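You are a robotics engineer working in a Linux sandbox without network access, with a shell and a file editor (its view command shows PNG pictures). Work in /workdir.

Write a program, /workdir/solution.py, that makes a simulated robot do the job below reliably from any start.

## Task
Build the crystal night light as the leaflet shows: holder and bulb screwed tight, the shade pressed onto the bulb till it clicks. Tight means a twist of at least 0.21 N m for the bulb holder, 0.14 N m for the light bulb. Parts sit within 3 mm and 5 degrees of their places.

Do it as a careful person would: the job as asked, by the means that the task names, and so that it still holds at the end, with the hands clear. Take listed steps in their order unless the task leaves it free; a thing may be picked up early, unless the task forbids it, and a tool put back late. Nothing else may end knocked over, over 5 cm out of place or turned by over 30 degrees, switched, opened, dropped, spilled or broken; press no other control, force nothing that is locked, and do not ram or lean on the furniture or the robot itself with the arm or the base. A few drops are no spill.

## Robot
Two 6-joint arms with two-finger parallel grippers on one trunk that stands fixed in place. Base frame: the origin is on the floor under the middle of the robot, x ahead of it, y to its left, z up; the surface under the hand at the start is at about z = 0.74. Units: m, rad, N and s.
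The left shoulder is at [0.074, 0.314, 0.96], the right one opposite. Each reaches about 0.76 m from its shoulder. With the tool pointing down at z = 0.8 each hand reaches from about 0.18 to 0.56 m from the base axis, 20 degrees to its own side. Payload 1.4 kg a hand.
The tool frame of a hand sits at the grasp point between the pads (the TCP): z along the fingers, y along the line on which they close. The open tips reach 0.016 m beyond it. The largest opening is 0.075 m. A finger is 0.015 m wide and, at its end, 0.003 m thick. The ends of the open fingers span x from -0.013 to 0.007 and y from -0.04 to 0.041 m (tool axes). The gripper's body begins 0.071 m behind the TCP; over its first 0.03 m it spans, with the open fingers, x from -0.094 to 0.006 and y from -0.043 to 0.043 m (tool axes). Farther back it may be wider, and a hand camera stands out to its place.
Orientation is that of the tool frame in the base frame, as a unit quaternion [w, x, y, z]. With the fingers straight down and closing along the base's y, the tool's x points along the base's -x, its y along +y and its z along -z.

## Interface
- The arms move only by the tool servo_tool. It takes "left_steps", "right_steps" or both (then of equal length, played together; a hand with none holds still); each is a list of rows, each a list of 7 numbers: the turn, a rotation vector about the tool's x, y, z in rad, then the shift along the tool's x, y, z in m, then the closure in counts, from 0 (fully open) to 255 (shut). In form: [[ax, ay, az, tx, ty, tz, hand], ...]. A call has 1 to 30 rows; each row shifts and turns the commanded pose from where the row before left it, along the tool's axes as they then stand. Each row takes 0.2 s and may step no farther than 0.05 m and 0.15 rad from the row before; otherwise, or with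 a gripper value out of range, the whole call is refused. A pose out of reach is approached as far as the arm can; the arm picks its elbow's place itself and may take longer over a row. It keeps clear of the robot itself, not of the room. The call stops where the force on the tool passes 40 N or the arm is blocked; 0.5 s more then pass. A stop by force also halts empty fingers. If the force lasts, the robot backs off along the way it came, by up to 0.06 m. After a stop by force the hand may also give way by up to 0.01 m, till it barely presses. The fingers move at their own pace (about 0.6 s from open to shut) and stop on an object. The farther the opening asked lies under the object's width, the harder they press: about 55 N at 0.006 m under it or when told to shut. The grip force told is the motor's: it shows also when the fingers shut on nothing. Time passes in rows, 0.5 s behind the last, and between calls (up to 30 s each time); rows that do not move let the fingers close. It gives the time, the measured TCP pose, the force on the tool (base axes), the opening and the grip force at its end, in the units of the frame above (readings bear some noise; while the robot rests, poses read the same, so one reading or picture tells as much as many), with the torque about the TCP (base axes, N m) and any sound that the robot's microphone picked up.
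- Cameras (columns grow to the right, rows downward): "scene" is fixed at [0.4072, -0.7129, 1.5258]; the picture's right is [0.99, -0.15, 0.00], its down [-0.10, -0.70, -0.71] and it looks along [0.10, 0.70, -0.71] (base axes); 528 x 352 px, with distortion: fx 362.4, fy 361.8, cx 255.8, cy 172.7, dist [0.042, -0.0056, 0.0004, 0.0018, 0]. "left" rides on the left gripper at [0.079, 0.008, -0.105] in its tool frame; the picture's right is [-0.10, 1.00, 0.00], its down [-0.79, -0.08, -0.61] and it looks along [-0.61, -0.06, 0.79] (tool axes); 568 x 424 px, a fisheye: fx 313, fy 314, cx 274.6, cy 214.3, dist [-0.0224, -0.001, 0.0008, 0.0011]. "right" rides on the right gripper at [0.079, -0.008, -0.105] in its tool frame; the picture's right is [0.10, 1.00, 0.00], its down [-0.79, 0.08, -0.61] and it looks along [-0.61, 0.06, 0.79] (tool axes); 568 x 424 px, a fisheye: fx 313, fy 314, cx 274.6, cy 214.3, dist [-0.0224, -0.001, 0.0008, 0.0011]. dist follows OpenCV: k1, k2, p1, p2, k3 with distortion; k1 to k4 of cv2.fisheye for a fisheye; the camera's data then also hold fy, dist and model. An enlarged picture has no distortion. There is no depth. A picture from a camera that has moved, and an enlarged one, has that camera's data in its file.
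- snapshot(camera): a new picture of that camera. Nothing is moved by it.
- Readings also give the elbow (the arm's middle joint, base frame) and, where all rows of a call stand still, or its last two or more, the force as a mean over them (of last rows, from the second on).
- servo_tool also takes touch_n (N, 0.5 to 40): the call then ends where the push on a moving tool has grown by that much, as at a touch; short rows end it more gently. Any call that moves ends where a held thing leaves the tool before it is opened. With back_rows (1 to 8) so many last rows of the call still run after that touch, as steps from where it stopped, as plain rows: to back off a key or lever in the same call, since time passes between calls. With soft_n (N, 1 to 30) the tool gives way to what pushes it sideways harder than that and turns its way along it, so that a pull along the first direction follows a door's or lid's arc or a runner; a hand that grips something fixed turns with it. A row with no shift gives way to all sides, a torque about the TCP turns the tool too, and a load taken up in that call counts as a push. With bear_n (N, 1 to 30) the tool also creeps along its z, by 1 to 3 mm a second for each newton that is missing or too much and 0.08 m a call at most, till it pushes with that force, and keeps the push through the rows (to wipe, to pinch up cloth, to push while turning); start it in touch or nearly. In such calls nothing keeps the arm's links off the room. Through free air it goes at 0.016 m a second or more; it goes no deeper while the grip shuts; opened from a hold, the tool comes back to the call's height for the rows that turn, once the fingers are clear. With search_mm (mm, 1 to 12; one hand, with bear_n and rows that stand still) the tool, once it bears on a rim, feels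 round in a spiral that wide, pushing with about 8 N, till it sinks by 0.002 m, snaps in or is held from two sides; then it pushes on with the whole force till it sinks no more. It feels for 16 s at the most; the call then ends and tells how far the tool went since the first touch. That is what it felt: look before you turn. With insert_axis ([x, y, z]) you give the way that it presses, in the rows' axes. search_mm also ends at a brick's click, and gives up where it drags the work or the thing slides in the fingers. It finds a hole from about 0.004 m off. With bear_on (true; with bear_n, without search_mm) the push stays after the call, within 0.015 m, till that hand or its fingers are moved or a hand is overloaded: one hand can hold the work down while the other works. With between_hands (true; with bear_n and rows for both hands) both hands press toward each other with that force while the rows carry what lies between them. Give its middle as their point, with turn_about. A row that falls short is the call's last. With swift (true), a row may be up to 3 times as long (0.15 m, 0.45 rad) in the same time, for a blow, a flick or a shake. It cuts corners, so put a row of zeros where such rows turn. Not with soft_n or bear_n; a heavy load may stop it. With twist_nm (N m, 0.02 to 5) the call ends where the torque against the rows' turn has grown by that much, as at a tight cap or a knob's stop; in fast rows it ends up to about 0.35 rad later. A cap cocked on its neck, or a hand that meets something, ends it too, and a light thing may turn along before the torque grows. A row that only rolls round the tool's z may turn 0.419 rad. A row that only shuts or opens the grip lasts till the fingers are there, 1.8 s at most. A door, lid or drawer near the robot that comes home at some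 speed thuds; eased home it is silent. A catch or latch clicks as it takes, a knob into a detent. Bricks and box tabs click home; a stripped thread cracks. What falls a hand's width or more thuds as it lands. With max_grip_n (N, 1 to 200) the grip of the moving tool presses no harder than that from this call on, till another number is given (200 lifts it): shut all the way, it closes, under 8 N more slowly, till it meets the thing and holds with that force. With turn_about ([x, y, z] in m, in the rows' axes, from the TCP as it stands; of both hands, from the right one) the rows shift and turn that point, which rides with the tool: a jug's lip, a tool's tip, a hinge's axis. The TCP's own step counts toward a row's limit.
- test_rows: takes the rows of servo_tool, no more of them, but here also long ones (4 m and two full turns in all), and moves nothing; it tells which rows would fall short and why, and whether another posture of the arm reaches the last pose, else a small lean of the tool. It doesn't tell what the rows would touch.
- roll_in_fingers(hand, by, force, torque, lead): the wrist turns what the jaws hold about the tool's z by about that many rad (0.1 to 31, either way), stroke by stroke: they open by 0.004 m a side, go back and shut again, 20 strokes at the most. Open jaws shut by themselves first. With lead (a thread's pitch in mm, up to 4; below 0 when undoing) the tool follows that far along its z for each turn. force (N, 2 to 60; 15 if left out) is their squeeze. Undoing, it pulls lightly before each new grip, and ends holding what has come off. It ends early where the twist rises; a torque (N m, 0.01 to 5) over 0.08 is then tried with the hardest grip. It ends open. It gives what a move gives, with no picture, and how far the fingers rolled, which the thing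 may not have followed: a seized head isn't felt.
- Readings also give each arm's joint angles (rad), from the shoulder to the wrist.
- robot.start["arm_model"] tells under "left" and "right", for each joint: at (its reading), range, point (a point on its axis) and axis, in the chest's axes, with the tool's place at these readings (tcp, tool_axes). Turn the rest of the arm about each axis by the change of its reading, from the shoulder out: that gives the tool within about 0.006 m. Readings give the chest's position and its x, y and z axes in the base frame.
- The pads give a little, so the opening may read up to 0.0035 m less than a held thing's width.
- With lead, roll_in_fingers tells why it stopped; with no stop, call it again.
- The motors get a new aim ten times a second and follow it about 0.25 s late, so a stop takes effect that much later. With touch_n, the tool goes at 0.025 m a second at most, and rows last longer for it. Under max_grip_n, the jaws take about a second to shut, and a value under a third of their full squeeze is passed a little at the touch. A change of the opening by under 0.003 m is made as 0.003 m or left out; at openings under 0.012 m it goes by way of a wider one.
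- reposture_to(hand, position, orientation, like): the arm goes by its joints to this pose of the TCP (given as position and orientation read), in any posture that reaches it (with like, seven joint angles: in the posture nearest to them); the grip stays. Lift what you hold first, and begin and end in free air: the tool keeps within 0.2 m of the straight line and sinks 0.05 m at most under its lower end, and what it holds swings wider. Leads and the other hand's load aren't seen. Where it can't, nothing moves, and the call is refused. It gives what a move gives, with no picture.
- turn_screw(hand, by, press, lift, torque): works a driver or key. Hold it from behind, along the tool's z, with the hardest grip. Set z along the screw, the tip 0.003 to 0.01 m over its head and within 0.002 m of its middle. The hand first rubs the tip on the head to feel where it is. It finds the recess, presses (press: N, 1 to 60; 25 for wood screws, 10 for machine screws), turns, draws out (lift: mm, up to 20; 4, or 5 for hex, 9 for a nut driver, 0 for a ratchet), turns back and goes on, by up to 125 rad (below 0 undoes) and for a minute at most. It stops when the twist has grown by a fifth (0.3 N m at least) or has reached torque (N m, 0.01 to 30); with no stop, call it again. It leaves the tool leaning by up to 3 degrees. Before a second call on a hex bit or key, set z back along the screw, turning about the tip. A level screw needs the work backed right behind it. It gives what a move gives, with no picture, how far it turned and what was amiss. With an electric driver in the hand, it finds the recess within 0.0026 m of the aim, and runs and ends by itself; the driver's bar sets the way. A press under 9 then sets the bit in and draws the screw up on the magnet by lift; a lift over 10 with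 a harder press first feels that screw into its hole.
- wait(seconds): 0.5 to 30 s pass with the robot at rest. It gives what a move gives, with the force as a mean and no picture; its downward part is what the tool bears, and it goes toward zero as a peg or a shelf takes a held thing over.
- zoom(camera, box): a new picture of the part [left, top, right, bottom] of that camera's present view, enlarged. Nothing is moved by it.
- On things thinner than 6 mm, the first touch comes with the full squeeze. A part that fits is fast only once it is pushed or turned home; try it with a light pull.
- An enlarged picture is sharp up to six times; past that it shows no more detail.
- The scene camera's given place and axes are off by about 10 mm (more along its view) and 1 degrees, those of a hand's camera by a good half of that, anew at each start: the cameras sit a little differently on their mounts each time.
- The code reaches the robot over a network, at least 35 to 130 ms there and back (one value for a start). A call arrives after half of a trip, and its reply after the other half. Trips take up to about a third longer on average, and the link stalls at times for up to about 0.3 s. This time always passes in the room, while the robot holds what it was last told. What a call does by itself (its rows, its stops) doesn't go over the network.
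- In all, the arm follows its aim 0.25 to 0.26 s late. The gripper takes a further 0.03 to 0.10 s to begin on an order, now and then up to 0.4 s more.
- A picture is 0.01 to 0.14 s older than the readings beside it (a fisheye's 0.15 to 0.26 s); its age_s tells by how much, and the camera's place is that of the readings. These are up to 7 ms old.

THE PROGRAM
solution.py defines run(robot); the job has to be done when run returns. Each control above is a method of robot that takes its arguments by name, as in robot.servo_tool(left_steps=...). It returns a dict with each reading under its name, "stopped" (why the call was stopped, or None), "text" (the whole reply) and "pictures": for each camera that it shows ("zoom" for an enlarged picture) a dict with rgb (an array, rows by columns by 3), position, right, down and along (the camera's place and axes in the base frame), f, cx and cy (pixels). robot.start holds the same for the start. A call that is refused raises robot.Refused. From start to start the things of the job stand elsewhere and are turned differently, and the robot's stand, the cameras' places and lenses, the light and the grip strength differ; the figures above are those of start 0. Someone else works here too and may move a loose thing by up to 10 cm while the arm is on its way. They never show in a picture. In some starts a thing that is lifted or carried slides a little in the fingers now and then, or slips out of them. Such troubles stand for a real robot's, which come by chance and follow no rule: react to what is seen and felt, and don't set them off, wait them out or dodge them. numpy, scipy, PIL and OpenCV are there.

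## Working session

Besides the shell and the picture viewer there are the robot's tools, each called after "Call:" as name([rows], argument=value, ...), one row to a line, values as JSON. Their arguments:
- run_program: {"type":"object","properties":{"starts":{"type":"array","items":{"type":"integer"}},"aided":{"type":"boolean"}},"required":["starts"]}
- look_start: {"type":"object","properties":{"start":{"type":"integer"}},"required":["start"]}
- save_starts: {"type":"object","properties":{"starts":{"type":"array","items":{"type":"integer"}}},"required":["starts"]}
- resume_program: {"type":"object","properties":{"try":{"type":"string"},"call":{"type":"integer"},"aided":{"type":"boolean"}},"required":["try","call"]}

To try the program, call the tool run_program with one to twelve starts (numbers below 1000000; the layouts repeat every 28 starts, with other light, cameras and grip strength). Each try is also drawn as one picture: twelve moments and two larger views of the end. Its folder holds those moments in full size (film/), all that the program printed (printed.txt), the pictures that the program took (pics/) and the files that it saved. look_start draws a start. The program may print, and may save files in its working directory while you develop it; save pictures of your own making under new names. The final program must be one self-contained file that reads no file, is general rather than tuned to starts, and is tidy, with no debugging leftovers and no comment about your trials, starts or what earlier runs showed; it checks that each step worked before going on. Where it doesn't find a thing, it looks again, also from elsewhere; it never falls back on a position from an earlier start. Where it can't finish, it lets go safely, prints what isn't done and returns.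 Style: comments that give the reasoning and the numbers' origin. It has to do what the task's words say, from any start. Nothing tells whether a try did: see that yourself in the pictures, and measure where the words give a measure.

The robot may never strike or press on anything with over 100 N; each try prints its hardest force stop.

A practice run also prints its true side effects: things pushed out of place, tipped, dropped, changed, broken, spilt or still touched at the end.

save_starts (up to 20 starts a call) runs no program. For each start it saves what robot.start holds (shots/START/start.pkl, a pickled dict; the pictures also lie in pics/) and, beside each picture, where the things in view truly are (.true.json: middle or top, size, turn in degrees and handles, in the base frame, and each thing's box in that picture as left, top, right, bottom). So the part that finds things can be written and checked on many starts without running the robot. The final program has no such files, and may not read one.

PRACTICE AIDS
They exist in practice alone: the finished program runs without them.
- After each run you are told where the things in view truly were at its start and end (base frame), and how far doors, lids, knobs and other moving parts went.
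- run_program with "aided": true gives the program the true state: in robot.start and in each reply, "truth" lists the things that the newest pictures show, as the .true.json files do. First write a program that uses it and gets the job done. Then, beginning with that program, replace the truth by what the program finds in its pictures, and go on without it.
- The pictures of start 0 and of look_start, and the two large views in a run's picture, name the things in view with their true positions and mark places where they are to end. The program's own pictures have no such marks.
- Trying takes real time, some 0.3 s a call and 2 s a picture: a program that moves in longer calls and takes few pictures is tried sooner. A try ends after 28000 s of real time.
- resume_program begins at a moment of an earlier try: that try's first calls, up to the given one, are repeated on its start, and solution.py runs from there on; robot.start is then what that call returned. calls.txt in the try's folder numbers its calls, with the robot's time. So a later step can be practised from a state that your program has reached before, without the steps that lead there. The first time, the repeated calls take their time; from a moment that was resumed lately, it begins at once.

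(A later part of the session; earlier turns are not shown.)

Call:
run_program(starts=[20,21,22,23,24,25,26,27,303,311,318,325])

```text
start 20: the program ran to its end; ended at 1098 s after 714 calls; force stops 0; side effects: none; picture: runs/054_start20/film.png
truly, at the start (base frame, m): night light foot middle [0.63, 0.0, 0.838], turned -114.0 degrees; bronze collar middle [0.446, 0.378, 0.753], turned -157.0 degrees; large crystal ball middle [0.526, 0.369, 0.769], turned 14.0 degrees; brass bead middle [0.567, 0.123, 0.751], turned -160.0 degrees; small crystal ball middle [0.458, 0.173, 0.764], turned -45.0 degrees; drip dish middle [0.37, 0.253, 0.755], turned 15.0 degrees; candle sleeve middle [0.536, 0.221, 0.767], turned 42.0 degrees; bulb holder middle [0.387, -0.237, 0.763], turned 49.0 degrees; light bulb middle [0.581, -0.297, 0.764], turned -55.0 degrees; small lampshade middle [0.393, -0.437, 0.793], turned -8.0 degrees; crystal ball board middle [0.515, 0.252, 0.749], turned -93.0 degrees; lampshade board middle [0.505, -0.333, 0.751], turned -97.0 degrees
truly, at the end (base frame, m): night light foot middle [0.398, -0.05, 0.838], turned -117.0 degrees; bronze collar middle [0.398, -0.049, 0.77], turned 85.0 degrees; large crystal ball middle [0.399, -0.05, 0.797], turned -36.0 degrees; brass bead middle [0.398, -0.05, 0.824], turned -113.0 degrees; small crystal ball middle [0.399, -0.05, 0.846], turned -73.0 degrees; drip dish middle [0.398, -0.05, 0.874], turned -75.0 degrees; candle sleeve middle [0.398, -0.05, 0.904], turned 5.0 degrees; bulb holder middle [0.398, -0.05, 0.942], turned -117.0 degrees; light bulb middle [0.398, -0.05, 0.98], turned 140.0 degrees; small lampshade middle [0.398, -0.05, 1.006], turned -2.0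 degrees; lampshade board middle [0.505, -0.333, 0.751], turned -97.0 degrees; crystal ball board middle [0.514, 0.252, 0.749], turned -93.0 degrees; folded blue t-shirt middle [0.515, -0.76, 0.771], turned -89.0 degrees; folded blue t-shirt middle [0.525, -0.756, 0.75], turned -91.0 degrees

start 21: the program ran to its end; ended at 980 s after 684 calls; force stops 0; side effects: none; picture: runs/054_start21/film.png
truly, at the start (base frame, m): night light foot middle [0.453, -0.082, 0.838], turned 48.0 degrees; bronze collar middle [0.435, 0.141, 0.754], turned 24.0 degrees; large crystal ball middle [0.675, 0.303, 0.761], turned 70.0 degrees; brass bead middle [0.259, 0.375, 0.746], turned -48.0 degrees; small crystal ball middle [0.546, 0.182, 0.757], turned -179.0 degrees; drip dish middle [0.266, 0.221, 0.758], turned -131.0 degrees; candle sleeve middle [0.418, 0.296, 0.767], turned 140.0 degrees; bulb holder middle [0.364, -0.282, 0.763], turned -7.0 degrees; light bulb middle [0.273, -0.218, 0.764], turned -177.0 degrees; small lampshade middle [0.477, -0.307, 0.795], turned -1.0 degrees; crystal ball board middle [0.4, 0.24, 0.749], turned -90.0 degrees; lampshade board middle [0.37, -0.31, 0.751], turned -93.0 degrees
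truly, at the end (base frame, m): night light foot middle [0.393, -0.051, 0.838], turned 52.0 degrees; bronze collar middle [0.394, -0.051, 0.77], turned -37.0 degrees; large crystal ball middle [0.393, -0.051, 0.797], turned 25.0 degrees; brass bead middle [0.394, -0.051, 0.824], turned -39.0 degrees; small crystal ball middle [0.394, -0.051, 0.846], turned 150.0 degrees; drip dish middle [0.394, -0.051, 0.874], turned 109.0 degrees; candle sleeve middle [0.394, -0.052, 0.904], turned 84.0 degrees; bulb holder middle [0.393, -0.051, 0.942], turned -2.0 degrees; light bulb middle [0.393, -0.051, 0.98], turned 166.0 degrees; small lampshade middle [0.393, -0.051, 1.006], turned 75.0 degrees; lampshade board middle [0.37, -0.31, 0.751], turned -93.0 degrees; crystal ball board middle [0.4, 0.24, 0.749], turned -90.0 degrees; folded blue t-shirt middle [0.415, -0.76, 0.771], turned -89.0 degrees; folded blue t-shirt middle [0.425, -0.755, 0.75], turned -91.0 degrees

start 22: the program ran to its end; ended at 700 s after 611 calls; force stops 0; side effects: none; picture: runs/054_start22/film.png
truly, at the start (base frame, m): night light foot middle [0.415, -0.006, 0.838], turned 122.0 degrees; bronze collar middle [0.476, 0.468, 0.752], turned -121.0 degrees; large crystal ball middle [0.309, 0.244, 0.769], turned 5.0 degrees; brass bead middle [0.401, 0.225, 0.751], turned -33.0 degrees; small crystal ball middle [0.318, 0.362, 0.764], turned 90.0 degrees; drip dish middle [0.218, 0.266, 0.759], turned 176.0 degrees; candle sleeve middle [0.391, 0.436, 0.767], turned -173.0 degrees; bulb holder middle [0.223, -0.346, 0.759], turned 155.0 degrees; light bulb middle [0.214, -0.307, 0.758], turned 63.0 degrees; small lampshade middle [0.441, -0.321, 0.795], turned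 -79.0 degrees; crystal ball board middle [0.342, 0.351, 0.749], turned -90.0 degrees; lampshade board middle [0.37, -0.239, 0.751], turned -91.0 degrees; folded blue t-shirt middle [0.365, -0.66, 0.771], turned -89.0 degrees; folded blue t-shirt middle [0.375, -0.655, 0.75], turned -91.0 degrees; night light leaflet middle [0.661, 0.142, 0.873], turned -71.0 degrees
truly, at the end (base frame, m): night light foot middle [0.39, -0.04, 0.838], turned 125.0 degrees; bronze collar middle [0.39, -0.04, 0.77], turned 162.0 degrees; large crystal ball middle [0.391, -0.04, 0.797], turned 28.0 degrees; drip dish middle [0.39, -0.04, 0.874], turned 150.0 degrees; candle sleeve middle [0.39, -0.04, 0.904], turned 149.0 degrees; bulb holder middle [0.223, -0.346, 0.759], turned 155.0 degrees; light bulb middle [0.214, -0.307, 0.758], turned 63.0 degrees; small lampshade middle [0.441, -0.321, 0.795], turned -79.0 degrees; crystal ball board middle [0.343, 0.352, 0.749], turned -90.0 degrees; folded blue t-shirt middle [0.365, -0.66, 0.771], turned -89.0 degrees; folded blue t-shirt middle [0.375, -0.655, 0.75], turned -91.0 degrees; lampshade board middle [0.37, -0.239, 0.751], turned -91.0 degrees
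Stopped, because the bulb holder is not where it was. Not done: screw the bulb holder tight; screw the light bulb tight; press the shade on.

start 23: the program ran to its end; ended at 1085 s after 768 calls; force stops 0; side effects: none; picture: runs/054_start23/film.png
truly, at the start (base frame, m): night light foot middle [0.431, 0.064, 0.838], turned 23.0 degrees; bronze collar middle [0.455, 0.375, 0.753], turned 156.0 degrees; large crystal ball middle [0.156, 0.522, 0.763], turned 149.0 degrees; brass bead middle [0.387, 0.208, 0.754], turned -59.0 degrees; small crystal ball middle [0.463, 0.256, 0.764], turned -135.0 degrees; drip dish middle [0.206, 0.292, 0.759], turned 86.0 degrees; candle sleeve middle [0.425, 0.425, 0.767], turned 103.0 degrees; bulb holder middle [0.446, -0.102, 0.763], turned -67.0 degrees; light bulb middle [0.356, -0.317, 0.761], turned 177.0 degrees; small lampshade middle [0.299, -0.131, 0.795], turned 169.0 degrees; crystal ball board middle [0.331, 0.313, 0.749], turned -79.0 degrees; lampshade board middle [0.346, -0.194, 0.751], turned -83.0 degrees; night light leaflet middle [0.689, 0.155, 0.873], turned -73.0 degrees
truly, at the end (base frame, m): night light foot middle [0.338, 0.023, 0.838], turned 21.0 degrees; bronze collar middle [0.338, 0.023, 0.77], turned 74.0 degrees; large crystal ball middle [0.338, 0.023, 0.797], turned -62.0 degrees; brass bead middle [0.338, 0.023, 0.824], turned -103.0 degrees; small crystal ball middle [0.338, 0.023, 0.846], turned 175.0 degrees; drip dish middle [0.338, 0.023, 0.874], turned 48.0 degrees; candle sleeve middle [0.338, 0.023, 0.904], turned 30.0 degrees; bulb holder middle [0.338, 0.023, 0.942], turned 174.0 degrees; light bulb middle [0.338, 0.023, 0.98], turned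 163.0 degrees; small lampshade middle [0.338, 0.023, 1.006], turned -171.0 degrees; crystal ball board middle [0.331, 0.313, 0.749], turned -79.0 degrees; folded blue t-shirt middle [0.365, -0.66, 0.771], turned -89.0 degrees; folded blue t-shirt middle [0.375, -0.656, 0.75], turned -91.0 degrees; lampshade board middle [0.345, -0.194, 0.751], turned -83.0 degrees

start 24: the program ran to its end; ended at 1082 s after 745 calls; force stops 0; side effects: none; picture: runs/054_start24/film.png
truly, at the start (base frame, m): night light foot middle [0.519, 0.029, 0.838], turned -114.0 degrees; bronze collar middle [0.256, 0.335, 0.746], turned 93.0 degrees; large crystal ball middle [0.539, 0.227, 0.769], turned 76.0 degrees; brass bead middle [0.421, 0.392, 0.754], turned -126.0 degrees; small crystal ball middle [0.536, 0.346, 0.764], turned -22.0 degrees; drip dish middle [0.368, 0.307, 0.759], turned -91.0 degrees; candle sleeve middle [0.545, 0.291, 0.767], turned 167.0 degrees; bulb holder middle [0.341, -0.295, 0.763], turned -84.0 degrees; light bulb middle [0.35, -0.211, 0.764], turned -72.0 degrees; small lampshade middle [0.519, -0.284, 0.795], turned 119.0 degrees; lampshade board middle [0.426, -0.318, 0.751], turned -86.0 degrees; crystal ball board middle [0.418, 0.306, 0.749], turned -91.0 degrees
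truly, at the end (base frame, m): night light foot middle [0.4, -0.05, 0.838], turned -116.0 degrees; bronze collar middle [0.399, -0.05, 0.77], turned 85.0 degrees; large crystal ball middle [0.399, -0.05, 0.797], turned 18.0 degrees; brass bead middle [0.4, -0.05, 0.824], turned 175.0 degrees; small crystal ball middle [0.399, -0.05, 0.846], turned -42.0 degrees; drip dish middle [0.4, -0.05, 0.874], turned -144.0 degrees; candle sleeve middle [0.4, -0.05, 0.904], turned 111.0 degrees; bulb holder middle [0.4, -0.05, 0.942], turned -86.0 degrees; light bulb middle [0.4, -0.05, 0.98], turned 147.0 degrees; small lampshade middle [0.4, -0.05, 1.006], turned -155.0 degrees; crystal ball board middle [0.417, 0.306, 0.749], turned -91.0 degrees; lampshade board middle [0.426, -0.318, 0.751], turned -86.0 degrees; folded blue t-shirt middle [0.415, -0.71, 0.771], turned -89.0 degrees; folded blue t-shirt middle [0.425, -0.705, 0.75], turned -91.0 degrees

start 25: the program ran to its end; ended at 535 s after 472 calls; force stops 0; side effects: none; picture: runs/054_start25/film.png
truly, at the start (base frame, m): night light foot middle [0.473, 0.017, 0.838], turned 55.0 degrees; bronze collar middle [0.639, 0.315, 0.753], turned -104.0 degrees; large crystal ball middle [0.511, 0.344, 0.769], turned -164.0 degrees; brass bead middle [0.522, 0.274, 0.754], turned 14.0 degrees; small crystal ball middle [0.388, 0.25, 0.764], turned -112.0 degrees; drip dish middle [0.645, 0.409, 0.754], turned 107.0 degrees; candle sleeve middle [0.543, 0.174, 0.767], turned 93.0 degrees; bulb holder middle [0.437, -0.288, 0.763], turned 56.0 degrees; light bulb middle [0.381, -0.416, 0.761], turned 176.0 degrees; small lampshade middle [0.582, -0.194, 0.793], turned 35.0 degrees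; lampshade board middle [0.486, -0.293, 0.751], turned -91.0 degrees; crystal ball board middle [0.508, 0.271, 0.749], turned -85.0 degrees
truly, at the end (base frame, m): night light foot middle [0.379, -0.091, 0.838], turned 52.0 degrees; bronze collar middle [0.379, -0.091, 0.77], turned 172.0 degrees; large crystal ball middle [0.51, 0.344, 0.769], turned -164.0 degrees; brass bead middle [0.522, 0.274, 0.754], turned 14.0 degrees; small crystal ball middle [0.388, 0.25, 0.764], turned -112.0 degrees; drip dish middle [0.645, 0.409, 0.754], turned 107.0 degrees; candle sleeve middle [0.543, 0.174, 0.767], turned 93.0 degrees; bulb holder middle [0.437, -0.288, 0.763], turned 56.0 degrees; light bulb middle [0.381, -0.416, 0.761], turned 176.0 degrees; small lampshade middle [0.582, -0.194, 0.793], turned 35.0 degrees; lampshade board middle [0.486, -0.293, 0.751], turned -91.0 degrees; crystal ball board middle [0.508, 0.271, 0.749], turned -85.0 degrees; folded blue t-shirt middle [0.515, -0.709, 0.771], turned -89.0 degrees; folded blue t-shirt middle [0.525, -0.705, 0.75], turned -91.0 degrees
Stopped, because the bronze collar is not where it was. Not done: put the bronze collar on the rod; put the large crystal ball on the rod; put the brass bead on the rod; put the small crystal ball on the rod; put the drip dish on the rod; put the candle sleeve on the rod; screw the bulb holder tight; screw the light bulb tight; press the shade on.

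start 26: the program ran to its end; ended at 1224 s after 859 calls; force stops 0; side effects: none; picture: runs/054_start26/film.png
truly, at the start (base frame, m): night light foot middle [0.561, -0.026, 0.838], turned 164.0 degrees; bronze collar middle [0.6, 0.307, 0.754], turned 176.0 degrees; large crystal ball middle [0.513, 0.268, 0.769], turned -143.0 degrees; brass bead middle [0.641, 0.412, 0.746], turned 70.0 degrees; small crystal ball middle [0.492, 0.161, 0.764], turned -163.0 degrees; drip dish middle [0.36, 0.253, 0.759], turned 53.0 degrees; candle sleeve middle [0.441, 0.272, 0.767], turned 67.0 degrees; bulb holder middle [0.429, -0.35, 0.763], turned 7.0 degrees; light bulb middle [0.446, -0.227, 0.764], turned -65.0 degrees; small lampshade middle [0.573, -0.269, 0.795], turned 15.0 degrees; lampshade board middle [0.482, -0.277, 0.751], turned -109.0 degrees; folded blue t-shirt middle [0.515, -0.71, 0.771], turned -89.0 degrees; folded blue t-shirt middle [0.525, -0.706, 0.75], turned -91.0 degrees; crystal ball board middle [0.497, 0.219, 0.749], turned -70.0 degrees
truly, at the end (base frame, m): night light foot middle [0.403, -0.057, 0.838], turned 169.0 degrees; bronze collar middle [0.404, -0.058, 0.77], turned 144.0 degrees; large crystal ball middle [0.403, -0.057, 0.797], turned -127.0 degrees; brass bead middle [0.403, -0.057, 0.824], turned -6.0 degrees; small crystal ball middle [0.403, -0.057, 0.846], turned 156.0 degrees; drip dish middle [0.404, -0.058, 0.874], turned -10.0 degrees; candle sleeve middle [0.403, -0.057, 0.904], turned 16.0 degrees; bulb holder middle [0.403, -0.057, 0.942], turned -58.0 degrees; light bulb middle [0.403, -0.057, 0.98], turned 156.0 degrees; small lampshade middle [0.403, -0.057, 1.006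], turned 105.0 degrees; lampshade board middle [0.482, -0.277, 0.751], turned -109.0 degrees; folded blue t-shirt middle [0.515, -0.71, 0.771], turned -89.0 degrees; crystal ball board middle [0.497, 0.219, 0.749], turned -70.0 degrees; folded blue t-shirt middle [0.525, -0.706, 0.75], turned -91.0 degrees

start 27: the program ran to its end; ended at 981 s after 670 calls; force stops 0; side effects: none; picture: runs/054_start27/film.png
truly, at the start (base frame, m): night light foot middle [0.507, -0.059, 0.838], turned -149.0 degrees; bronze collar middle [0.469, 0.355, 0.754], turned 75.0 degrees; large crystal ball middle [0.581, 0.158, 0.769], turned 154.0 degrees; brass bead middle [0.398, 0.139, 0.754], turned 24.0 degrees; small crystal ball middle [0.441, 0.252, 0.764], turned -120.0 degrees; drip dish middle [0.361, 0.298, 0.759], turned -83.0 degrees; candle sleeve middle [0.537, 0.354, 0.767], turned -156.0 degrees; bulb holder middle [0.485, -0.37, 0.763], turned -80.0 degrees; light bulb middle [0.425, -0.382, 0.762], turned 166.0 degrees; small lampshade middle [0.542, -0.229, 0.795], turned -175.0 degrees; lampshade board middle [0.483, -0.277, 0.751], turned -89.0 degrees; crystal ball board middle [0.463, 0.244, 0.749], turned -96.0 degrees
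truly, at the end (base frame, m): night light foot middle [0.4, -0.066, 0.838], turned -145.0 degrees; bronze collar middle [0.4, -0.066, 0.77], turned 24.0 degrees; large crystal ball middle [0.4, -0.066, 0.797], turned 122.0 degrees; brass bead middle [0.4, -0.066, 0.824], turned 25.0 degrees; small crystal ball middle [0.399, -0.066, 0.846], turned -157.0 degrees; drip dish middle [0.4, -0.066, 0.874], turned -103.0 degrees; candle sleeve middle [0.4, -0.066, 0.904], turned 139.0 degrees; bulb holder middle [0.4, -0.066, 0.942], turned -166.0 degrees; light bulb middle [0.4, -0.066, 0.98], turned 158.0 degrees; small lampshade middle [0.4, -0.066, 1.006], turned -110.0 degrees; lampshade board middle [0.483, -0.277, 0.751], turned -89.0 degrees; crystal ball board middle [0.463, 0.244, 0.749], turned -96.0 degrees; folded blue t-shirt middle [0.515, -0.76, 0.771], turned -89.0 degrees; folded blue t-shirt middle [0.525, -0.756, 0.75], turned -91.0 degrees

start 303: the program ran to its end; ended at 1180 s after 814 calls; force stops 0; side effects: none; picture: runs/054_start303/film.png
truly, at the start (base frame, m): night light foot middle [0.431, 0.065, 0.838], turned 23.0 degrees; bronze collar middle [0.455, 0.376, 0.753], turned 156.0 degrees; large crystal ball middle [0.156, 0.522, 0.763], turned 149.0 degrees; brass bead middle [0.387, 0.209, 0.754], turned -59.0 degrees; small crystal ball middle [0.463, 0.256, 0.764], turned -135.0 degrees; drip dish middle [0.206, 0.292, 0.759], turned 86.0 degrees; candle sleeve middle [0.425, 0.426, 0.767], turned 103.0 degrees; bulb holder middle [0.446, -0.102, 0.763], turned -67.0 degrees; light bulb middle [0.356, -0.316, 0.761], turned 177.0 degrees; small lampshade middle [0.299, -0.131, 0.795], turned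 169.0 degrees; crystal ball board middle [0.331, 0.313, 0.749], turned -79.0 degrees; lampshade board middle [0.346, -0.194, 0.751], turned -83.0 degrees; night light leaflet middle [0.689, 0.156, 0.873], turned -73.0 degrees
truly, at the end (base frame, m): night light foot middle [0.335, 0.025, 0.838], turned 20.0 degrees; bronze collar middle [0.335, 0.024, 0.77], turned 95.0 degrees; large crystal ball middle [0.334, 0.025, 0.797], turned -66.0 degrees; brass bead middle [0.335, 0.024, 0.824], turned -136.0 degrees; small crystal ball middle [0.334, 0.024, 0.846], turned 172.0 degrees; drip dish middle [0.335, 0.025, 0.874], turned 45.0 degrees; candle sleeve middle [0.335, 0.025, 0.904], turned 34.0 degrees; bulb holder middle [0.335, 0.025, 0.942], turned -93.0 degrees; small lampshade middle [0.335, 0.025, 1.006], turned 85.0 degrees; crystal ball board middle [0.331, 0.313, 0.749], turned -79.0 degrees; folded blue t-shirt middle [0.365, -0.66, 0.771], turned -89.0 degrees; folded blue t-shirt middle [0.375, -0.655, 0.75], turned -91.0 degrees; lampshade board middle [0.346, -0.193, 0.751], turned -83.0 degrees

start 311: the program ran to its end; ended at 1040 s after 693 calls; force stops 0; side effects: none; picture: runs/054_start311/film.png
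truly, at the start (base frame, m): night light foot middle [0.609, -0.047, 0.838], turned 150.0 degrees; bronze collar middle [0.614, 0.347, 0.754], turned -160.0 degrees; large crystal ball middle [0.389, 0.314, 0.769], turned -118.0 degrees; brass bead middle [0.526, 0.118, 0.746], turned -21.0 degrees; small crystal ball middle [0.379, 0.254, 0.764], turned -10.0 degrees; drip dish middle [0.64, 0.192, 0.757], turned 72.0 degrees; candle sleeve middle [0.527, 0.373, 0.767], turned -43.0 degrees; bulb holder middle [0.399, -0.29, 0.763], turned -33.0 degrees; light bulb middle [0.42, -0.422, 0.764], turned 64.0 degrees; small lampshade middle [0.593, -0.29, 0.795], turned 50.0 degrees; lampshade board middle [0.516, -0.319, 0.751], turned -92.0 degrees; crystal ball board middle [0.515, 0.29, 0.749], turned -99.0 degrees
truly, at the end (base frame, m): night light foot middle [0.407, -0.069, 0.838], turned 148.0 degrees; bronze collar middle [0.407, -0.069, 0.77], turned 142.0 degrees; large crystal ball middle [0.407, -0.069, 0.797], turned -157.0 degrees; brass bead middle [0.407, -0.069, 0.824], turned -37.0 degrees; small crystal ball middle [0.407, -0.069, 0.846], turned -52.0 degrees; drip dish middle [0.407, -0.069, 0.874], turned 39.0 degrees; candle sleeve middle [0.407, -0.069, 0.904], turned -97.0 degrees; bulb holder middle [0.407, -0.069, 0.942], turned 123.0 degrees; light bulb middle [0.407, -0.069, 0.98], turned 148.0 degrees; small lampshade middle [0.407, -0.069, 1.006], turned 35.0 degrees; lampshade board middle [0.516, -0.319, 0.751], turned -92.0 degrees; crystal ball board middle [0.515, 0.29, 0.749], turned -99.0 degrees; folded blue t-shirt middle [0.515, -0.76, 0.771], turned -89.0 degrees

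start 318: the program ran to its end; ended at 1007 s after 677 calls; force stops 0; side effects: none; picture: runs/054_start318/film.png
truly, at the start (base frame, m): night light foot middle [0.409, -0.141, 0.838], turned -23.0 degrees; bronze collar middle [0.556, 0.257, 0.754], turned 80.0 degrees; large crystal ball middle [0.335, 0.447, 0.761], turned 161.0 degrees; brass bead middle [0.452, 0.098, 0.754], turned 104.0 degrees; small crystal ball middle [0.536, 0.376, 0.756], turned -12.0 degrees; drip dish middle [0.313, 0.204, 0.752], turned -69.0 degrees; candle sleeve middle [0.434, 0.224, 0.767], turned 102.0 degrees; bulb holder middle [0.331, -0.446, 0.763], turned 122.0 degrees; light bulb middle [0.382, -0.365, 0.764], turned -34.0 degrees; small lampshade middle [0.497, -0.439, 0.795], turned -51.0 degrees; crystal ball board middle [0.473, 0.193, 0.749], turned -86.0 degrees; lampshade board middle [0.452, -0.371, 0.751], turned -99.0 degrees; night light leaflet middle [0.744, 0.03, 0.873], turned -90.0 degrees
truly, at the end (base frame, m): night light foot middle [0.359, -0.095, 0.838], turned -23.0 degrees; bronze collar middle [0.359, -0.095, 0.77], turned 28.0 degrees; large crystal ball middle [0.359, -0.095, 0.797], turned 75.0 degrees; brass bead middle [0.359, -0.095, 0.824], turned 75.0 degrees; small crystal ball middle [0.359, -0.095, 0.846], turned -80.0 degrees; drip dish middle [0.359, -0.095, 0.874], turned 178.0 degrees; candle sleeve middle [0.359, -0.095, 0.904], turned 40.0 degrees; bulb holder middle [0.359, -0.095, 0.942], turned 164.0 degrees; small lampshade middle [0.359, -0.095, 1.006], turned 24.0 degrees; lampshade board middle [0.452, -0.371, 0.751], turned -99.0 degrees; crystal ball board middle [0.473, 0.193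, 0.749], turned -86.0 degrees

start 325: the program ran to its end; ended at 1104 s after 757 calls; force stops 0; side effects: none; picture: runs/054_start325/film.png
truly, at the start (base frame, m): night light foot middle [0.522, -0.067, 0.838], turned -17.0 degrees; bronze collar middle [0.416, 0.308, 0.754], turned 64.0 degrees; large crystal ball middle [0.338, 0.29, 0.769], turned -30.0 degrees; brass bead middle [0.312, 0.204, 0.751], turned -144.0 degrees; small crystal ball middle [0.674, 0.178, 0.758], turned -101.0 degrees; drip dish middle [0.4, 0.207, 0.759], turned -77.0 degrees; candle sleeve middle [0.346, 0.105, 0.767], turned -95.0 degrees; bulb holder middle [0.308, -0.265, 0.763], turned 8.0 degrees; light bulb middle [0.401, -0.465, 0.764], turned -112.0 degrees; small lampshade middle [0.543, -0.249, 0.792], turned 168.0 degrees; crystal ball board middle [0.449, 0.218, 0.749], turned -77.0 degrees; lampshade board middle [0.436, -0.373, 0.751], turned -84.0 degrees
truly, at the end (base frame, m): night light foot middle [0.4, -0.064, 0.838], turned -19.0 degrees; bronze collar middle [0.4, -0.064, 0.77], turned 11.0 degrees; large crystal ball middle [0.4, -0.064, 0.797], turned -85.0 degrees; brass bead middle [0.4, -0.064, 0.824], turned -155.0 degrees; small crystal ball middle [0.4, -0.065, 0.846], turned -100.0 degrees; drip dish middle [0.4, -0.064, 0.874], turned -110.0 degrees; candle sleeve middle [0.4, -0.064, 0.904], turned -107.0 degrees; bulb holder middle [0.4, -0.064, 0.942], turned -166.0 degrees; light bulb middle [0.4, -0.064, 0.98], turned 154.0 degrees; small lampshade middle [0.4, -0.064, 1.006], turned 113.0 degrees; lampshade board middle [0.436, -0.373, 0.751], turned -84.0 degrees; crystal ball board middle [0.448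, 0.218, 0.749], turned -77.0 degrees
```

View /workdir/runs/054_start22/film.png

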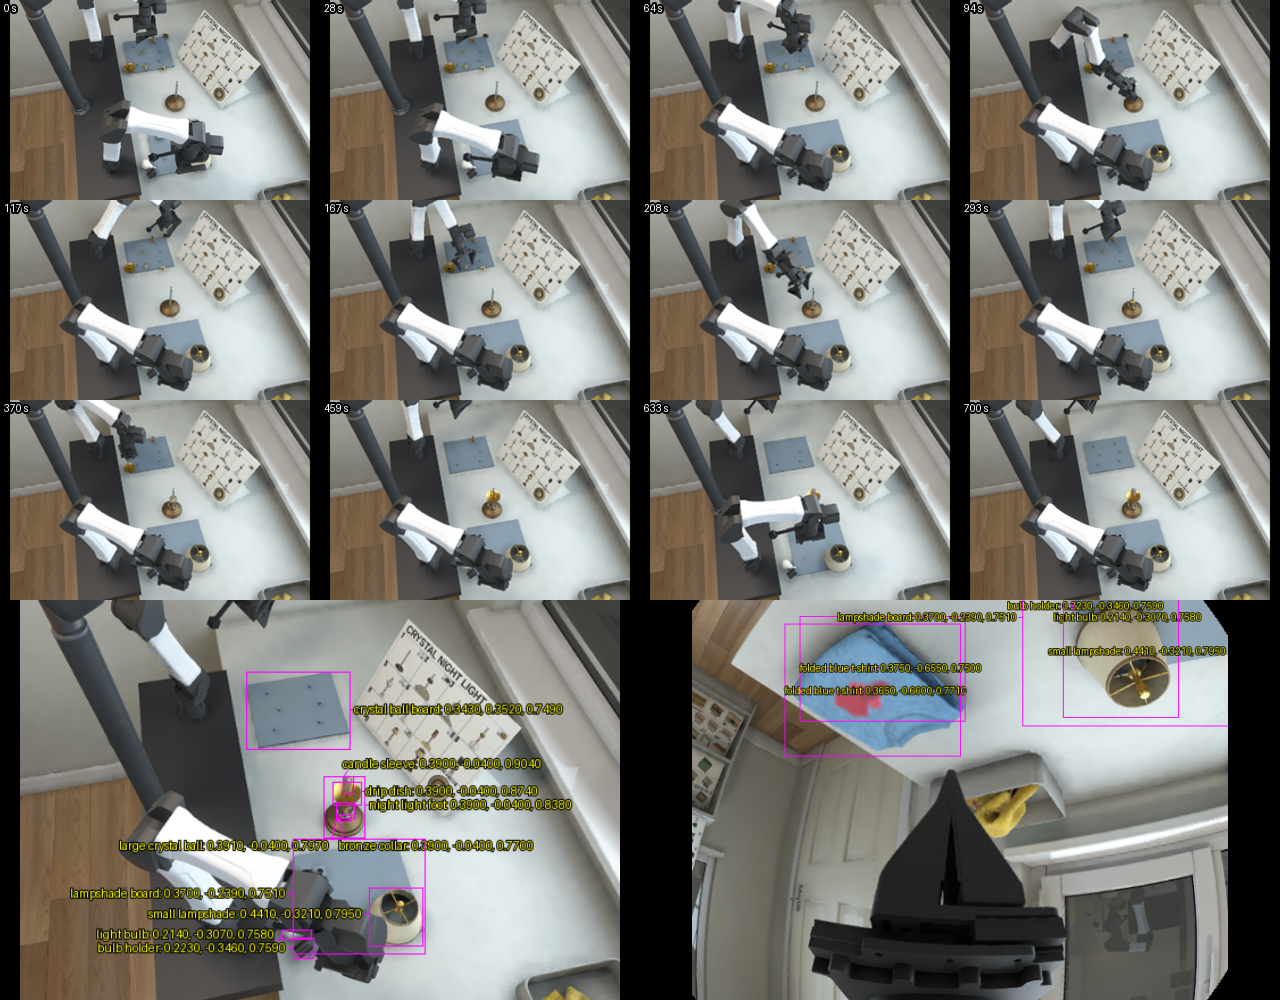

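```bash
cd /workdir; ls runs/054_start22 runs/054_start25; ls runs/054_start22/pics | wc -l; tail -5 runs/054_start22/calls.txt | cut -c1-200
wc -l src/[a-w]*_*.py; cat mk.sh; cat src/e0.py; cat src/x2.py
```

```text
runs/054_start22:
calls.txt
film
film.png
pics
printed.txt
solution.py

runs/054_start25:
calls.txt
film
film.png
pics
printed.txt
solution.py
500
607 693.3 s test_rows
608 696.7 s servo_tool
609 696.8 s zoom
610 698.0 s test_rows
611 700.4 s servo_tool
    81 src/a_geo.py
   139 src/b_shapes.py
   233 src/c_view.py
   187 src/d_kin.py
   118 src/e_room.py
   411 src/f_arm.py
   146 src/g_eyes.py
   399 src/ga_map.py
   263 src/h_hands.py
   228 src/i_build.py
   222 src/j_screw.py
   205 src/k_shade.py
    60 src/l_job.py
  2692 total
#!/bin/sh
export LC_ALL=C; cd /workdir; cat src/[a-w]*_*.py src/x2.py src/$1.py > solution.py; python3 -m py_compile solution.py
def experiment(j): j.build()
# ---- development harness ----
import pickle,time,traceback,io
np.set_printoptions(precision=1,suppress=True,linewidth=200)
F=open('log.txt','w');DATA=open('data.pkl','wb');MOVES=[];COUNT=[0,0]
SH={s.name:s for s in LOOKS}
def fmt(w): return '%.4g'%w if isinstance(w,(float,np.floating)) else str(w)
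class Counted:
    def __init__(s,r): s.r=r;s.start=r.start;s.Refused=r.Refused;s.last=r.start;s.seen={};s.drop=None
    def __getattr__(s,k):
        f=getattr(s.r,k)
        def g(**a):
            COUNT[0]+=1
            if k=='servo_tool' and s.drop is not None:
                key=[x for x in a if x.endswith('_steps')][0];side=key[:-6];rows=a[key]
                if s.drop<len(rows):
                    n,s.drop=s.drop,None;w=closure_for(s.last[side+'_gripper_width']+.007)
                    r=f(**{key:rows[:n]+[x[:6]+[w] for x in (rows[n:]+[[0.0]*7]*2)[:2]]});print('  FORCED DROP at',r[side+'_position'],file=F,flush=True)
                    r=f(**{key:[[0.0]*6+[255]]});r=s.r.reposture_to(hand=side,position=list(r[side+'_position']),orientation=list(r[side+'_orientation']),like=list(r[side+'_joint angles']))
                    r['stopped']='the held thing left the tool';s.last=r;return r
                s.drop-=len(rows)
            r=f(**a)
            if 'time' in r: s.last=r
            if r.get('truth'): s.seen=r['truth']
            return r
        return g
class P(pickle.Pickler):
    def persistent_id(s,o): return o.name if isinstance(o,Shape) else 'robot' if isinstance(o,Counted) else 'big' if isinstance(o,np.ndarray) and o.size>50000 else None
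class Dev(Job):
    first=0
    def say(s,*w): print('%.0f'%s.robot.last['time'],*map(fmt,w),file=F,flush=True)
    def truth(s,*shapes):
        T=[t for t in s.robot.seen if SH.get(t['name']) in shapes]
        if T: s.say('   TRUTH',*['%s %s t%d y%d;'%(t['name'][-6:],np.round(np.array(t['centre'])*1000).astype(int),t['tilt'],t['yaw']) for t in T])
    def show(s,v,fits,*w,quiet=False):
        n=COUNT[1];COUNT[1]+=1;quiet or s.say('#%d'%n,*[f.shape.name[-6:]+' %.2f/%.2f'%(f.score,f.shown) for f in fits[:3]],*w)
        im=np.clip(v.rgb,0,255).astype(np.uint8).copy()
        pickle.dump((n,w[0] if w else '',cv2.imencode('.jpg',im,[1,97])[1],dict(f=v.f,c=v.c,k=v.k,eye=v.eye,axes=v.axes,q=v.q,tool=v.tool,opening=v.opening,screens=[(t.shape.name,t.centre,t.axis) for t in v.screens]),[(f.shape.name,f.centre,f.axis,f.score) for f in fits]),DATA);DATA.flush()
        for f,col in zip(fits,[(255,0,0),(0,255,0),(0,255,255),(255,0,255)]*9):
            for p in v.lines(f.shape,f.centre,f.axis,7/v.scale(f.centre))[3]:
                if np.abs(p).max()<5000: cv2.circle(im,tuple(int(x) for x in np.round(p*16)),14,col,-1,cv2.LINE_AA,4)
        cv2.putText(im,'%d %s %s'%(n,w[0] if w else '',' '.join('%.2f'%f.score for f in fits[:3])),(5,24),0,.8,(255,255,0),2,cv2.LINE_AA)
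        cv2.imwrite('d%03d.jpg'%n,im[...,::-1],[1,80])
    def peek(s,arm,tag,c=None,r=.06): s.show(arm.snapshot() if c is None else arm.zoom(c,r),[],tag)
    def checkpoint(s,n):
        s.say('##### STEP',n,'call',COUNT[0],'cpu %.0f'%time.process_time())
        try:
            with open('state%s.pkl'%n,'wb') as f: P(f).dump({k:v for k,v in s.__dict__.items()})
        except Exception as e: s.say('PICKLE',e)
    def attempt(s,step,*a):
        s.skip=getattr(s,'skip',0)-1
        return None if s.skip>=0 else super().attempt(step,*a)
    def restore(s,path,skip=0):
        robot=s.robot
        class U(pickle.Unpickler):
            def persistent_load(u,k): return robot if k=='robot' else SH.get(k)
            def find_class(u,m,k): return globals()[k] if k in globals() and 'numpy' not in m else super().find_class(m,k)
        s.__dict__.update(U(open('/workdir/runs/'+path+'.pkl','rb')).load());s.skip=skip;r=robot.start
        for a in (s.left,s.right):
            k=a.side+'_';q=a.q;a.read(robot.reposture_to(hand=a.side,position=list(r[k+'position']),orientation=list(r[k+'orientation']),like=list(r[k+'joint angles'])));a.command=np.delete(r[k+'joint angles'],2);s.say('resync',(a.q-q)*1000)
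_send=Arm.send
def send(s,commands,rest=1,**o):
    q0,c0=s.q,s.command
    try: ok=False;ok=_send(s,commands,rest,**o)
    finally:
        MOVES.append(dict(side=s.side,t=s.reply['time'],q0=q0,c0=c0,q=s.q,c=s.command,n=len(commands),rest=rest,ok=ok,held=s.held is not None,F=s.reply[s.side+'_contact_force'],T=s.reply[s.side+'_torque']))
        if not ok and 'twist' not in str(s.reply['stopped']): print('  STOP',s.reply['stopped'] or [k+':'+str(v)[:200] for k,v in s.reply.items() if 'reach' in k],file=F,flush=True)
        if s.reply.get('heard'): print('  HEARD',s.reply['heard'],file=F,flush=True)
    return ok
Arm.send=send
import sys as _sys,types as _types
def _register():
    _m=_types.ModuleType('devsol');_sys.modules['devsol']=_m
    for _k,_v in list(globals().items()):
        if isinstance(_v,type) and _v.__module__==__name__: _v.__module__='devsol';setattr(_m,_k,_v)
def run(robot):
    _register()
    if 'left' not in robot.start.get('pictures',{}): robot.start['pictures']={k:robot.snapshot(camera=k)['pictures'][k] for k in ('left','right')}
    j=Dev(Counted(robot))
    try: experiment(j)
    except Exception: print(traceback.format_exc()[-1800:],file=F,flush=True);print('CRASH')
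    j.say('END',[s.name[-6:] for s in j.lamp],'cpu %.0f'%time.process_time())
    pickle.dump(MOVES,open('moves.pkl','wb'))
```

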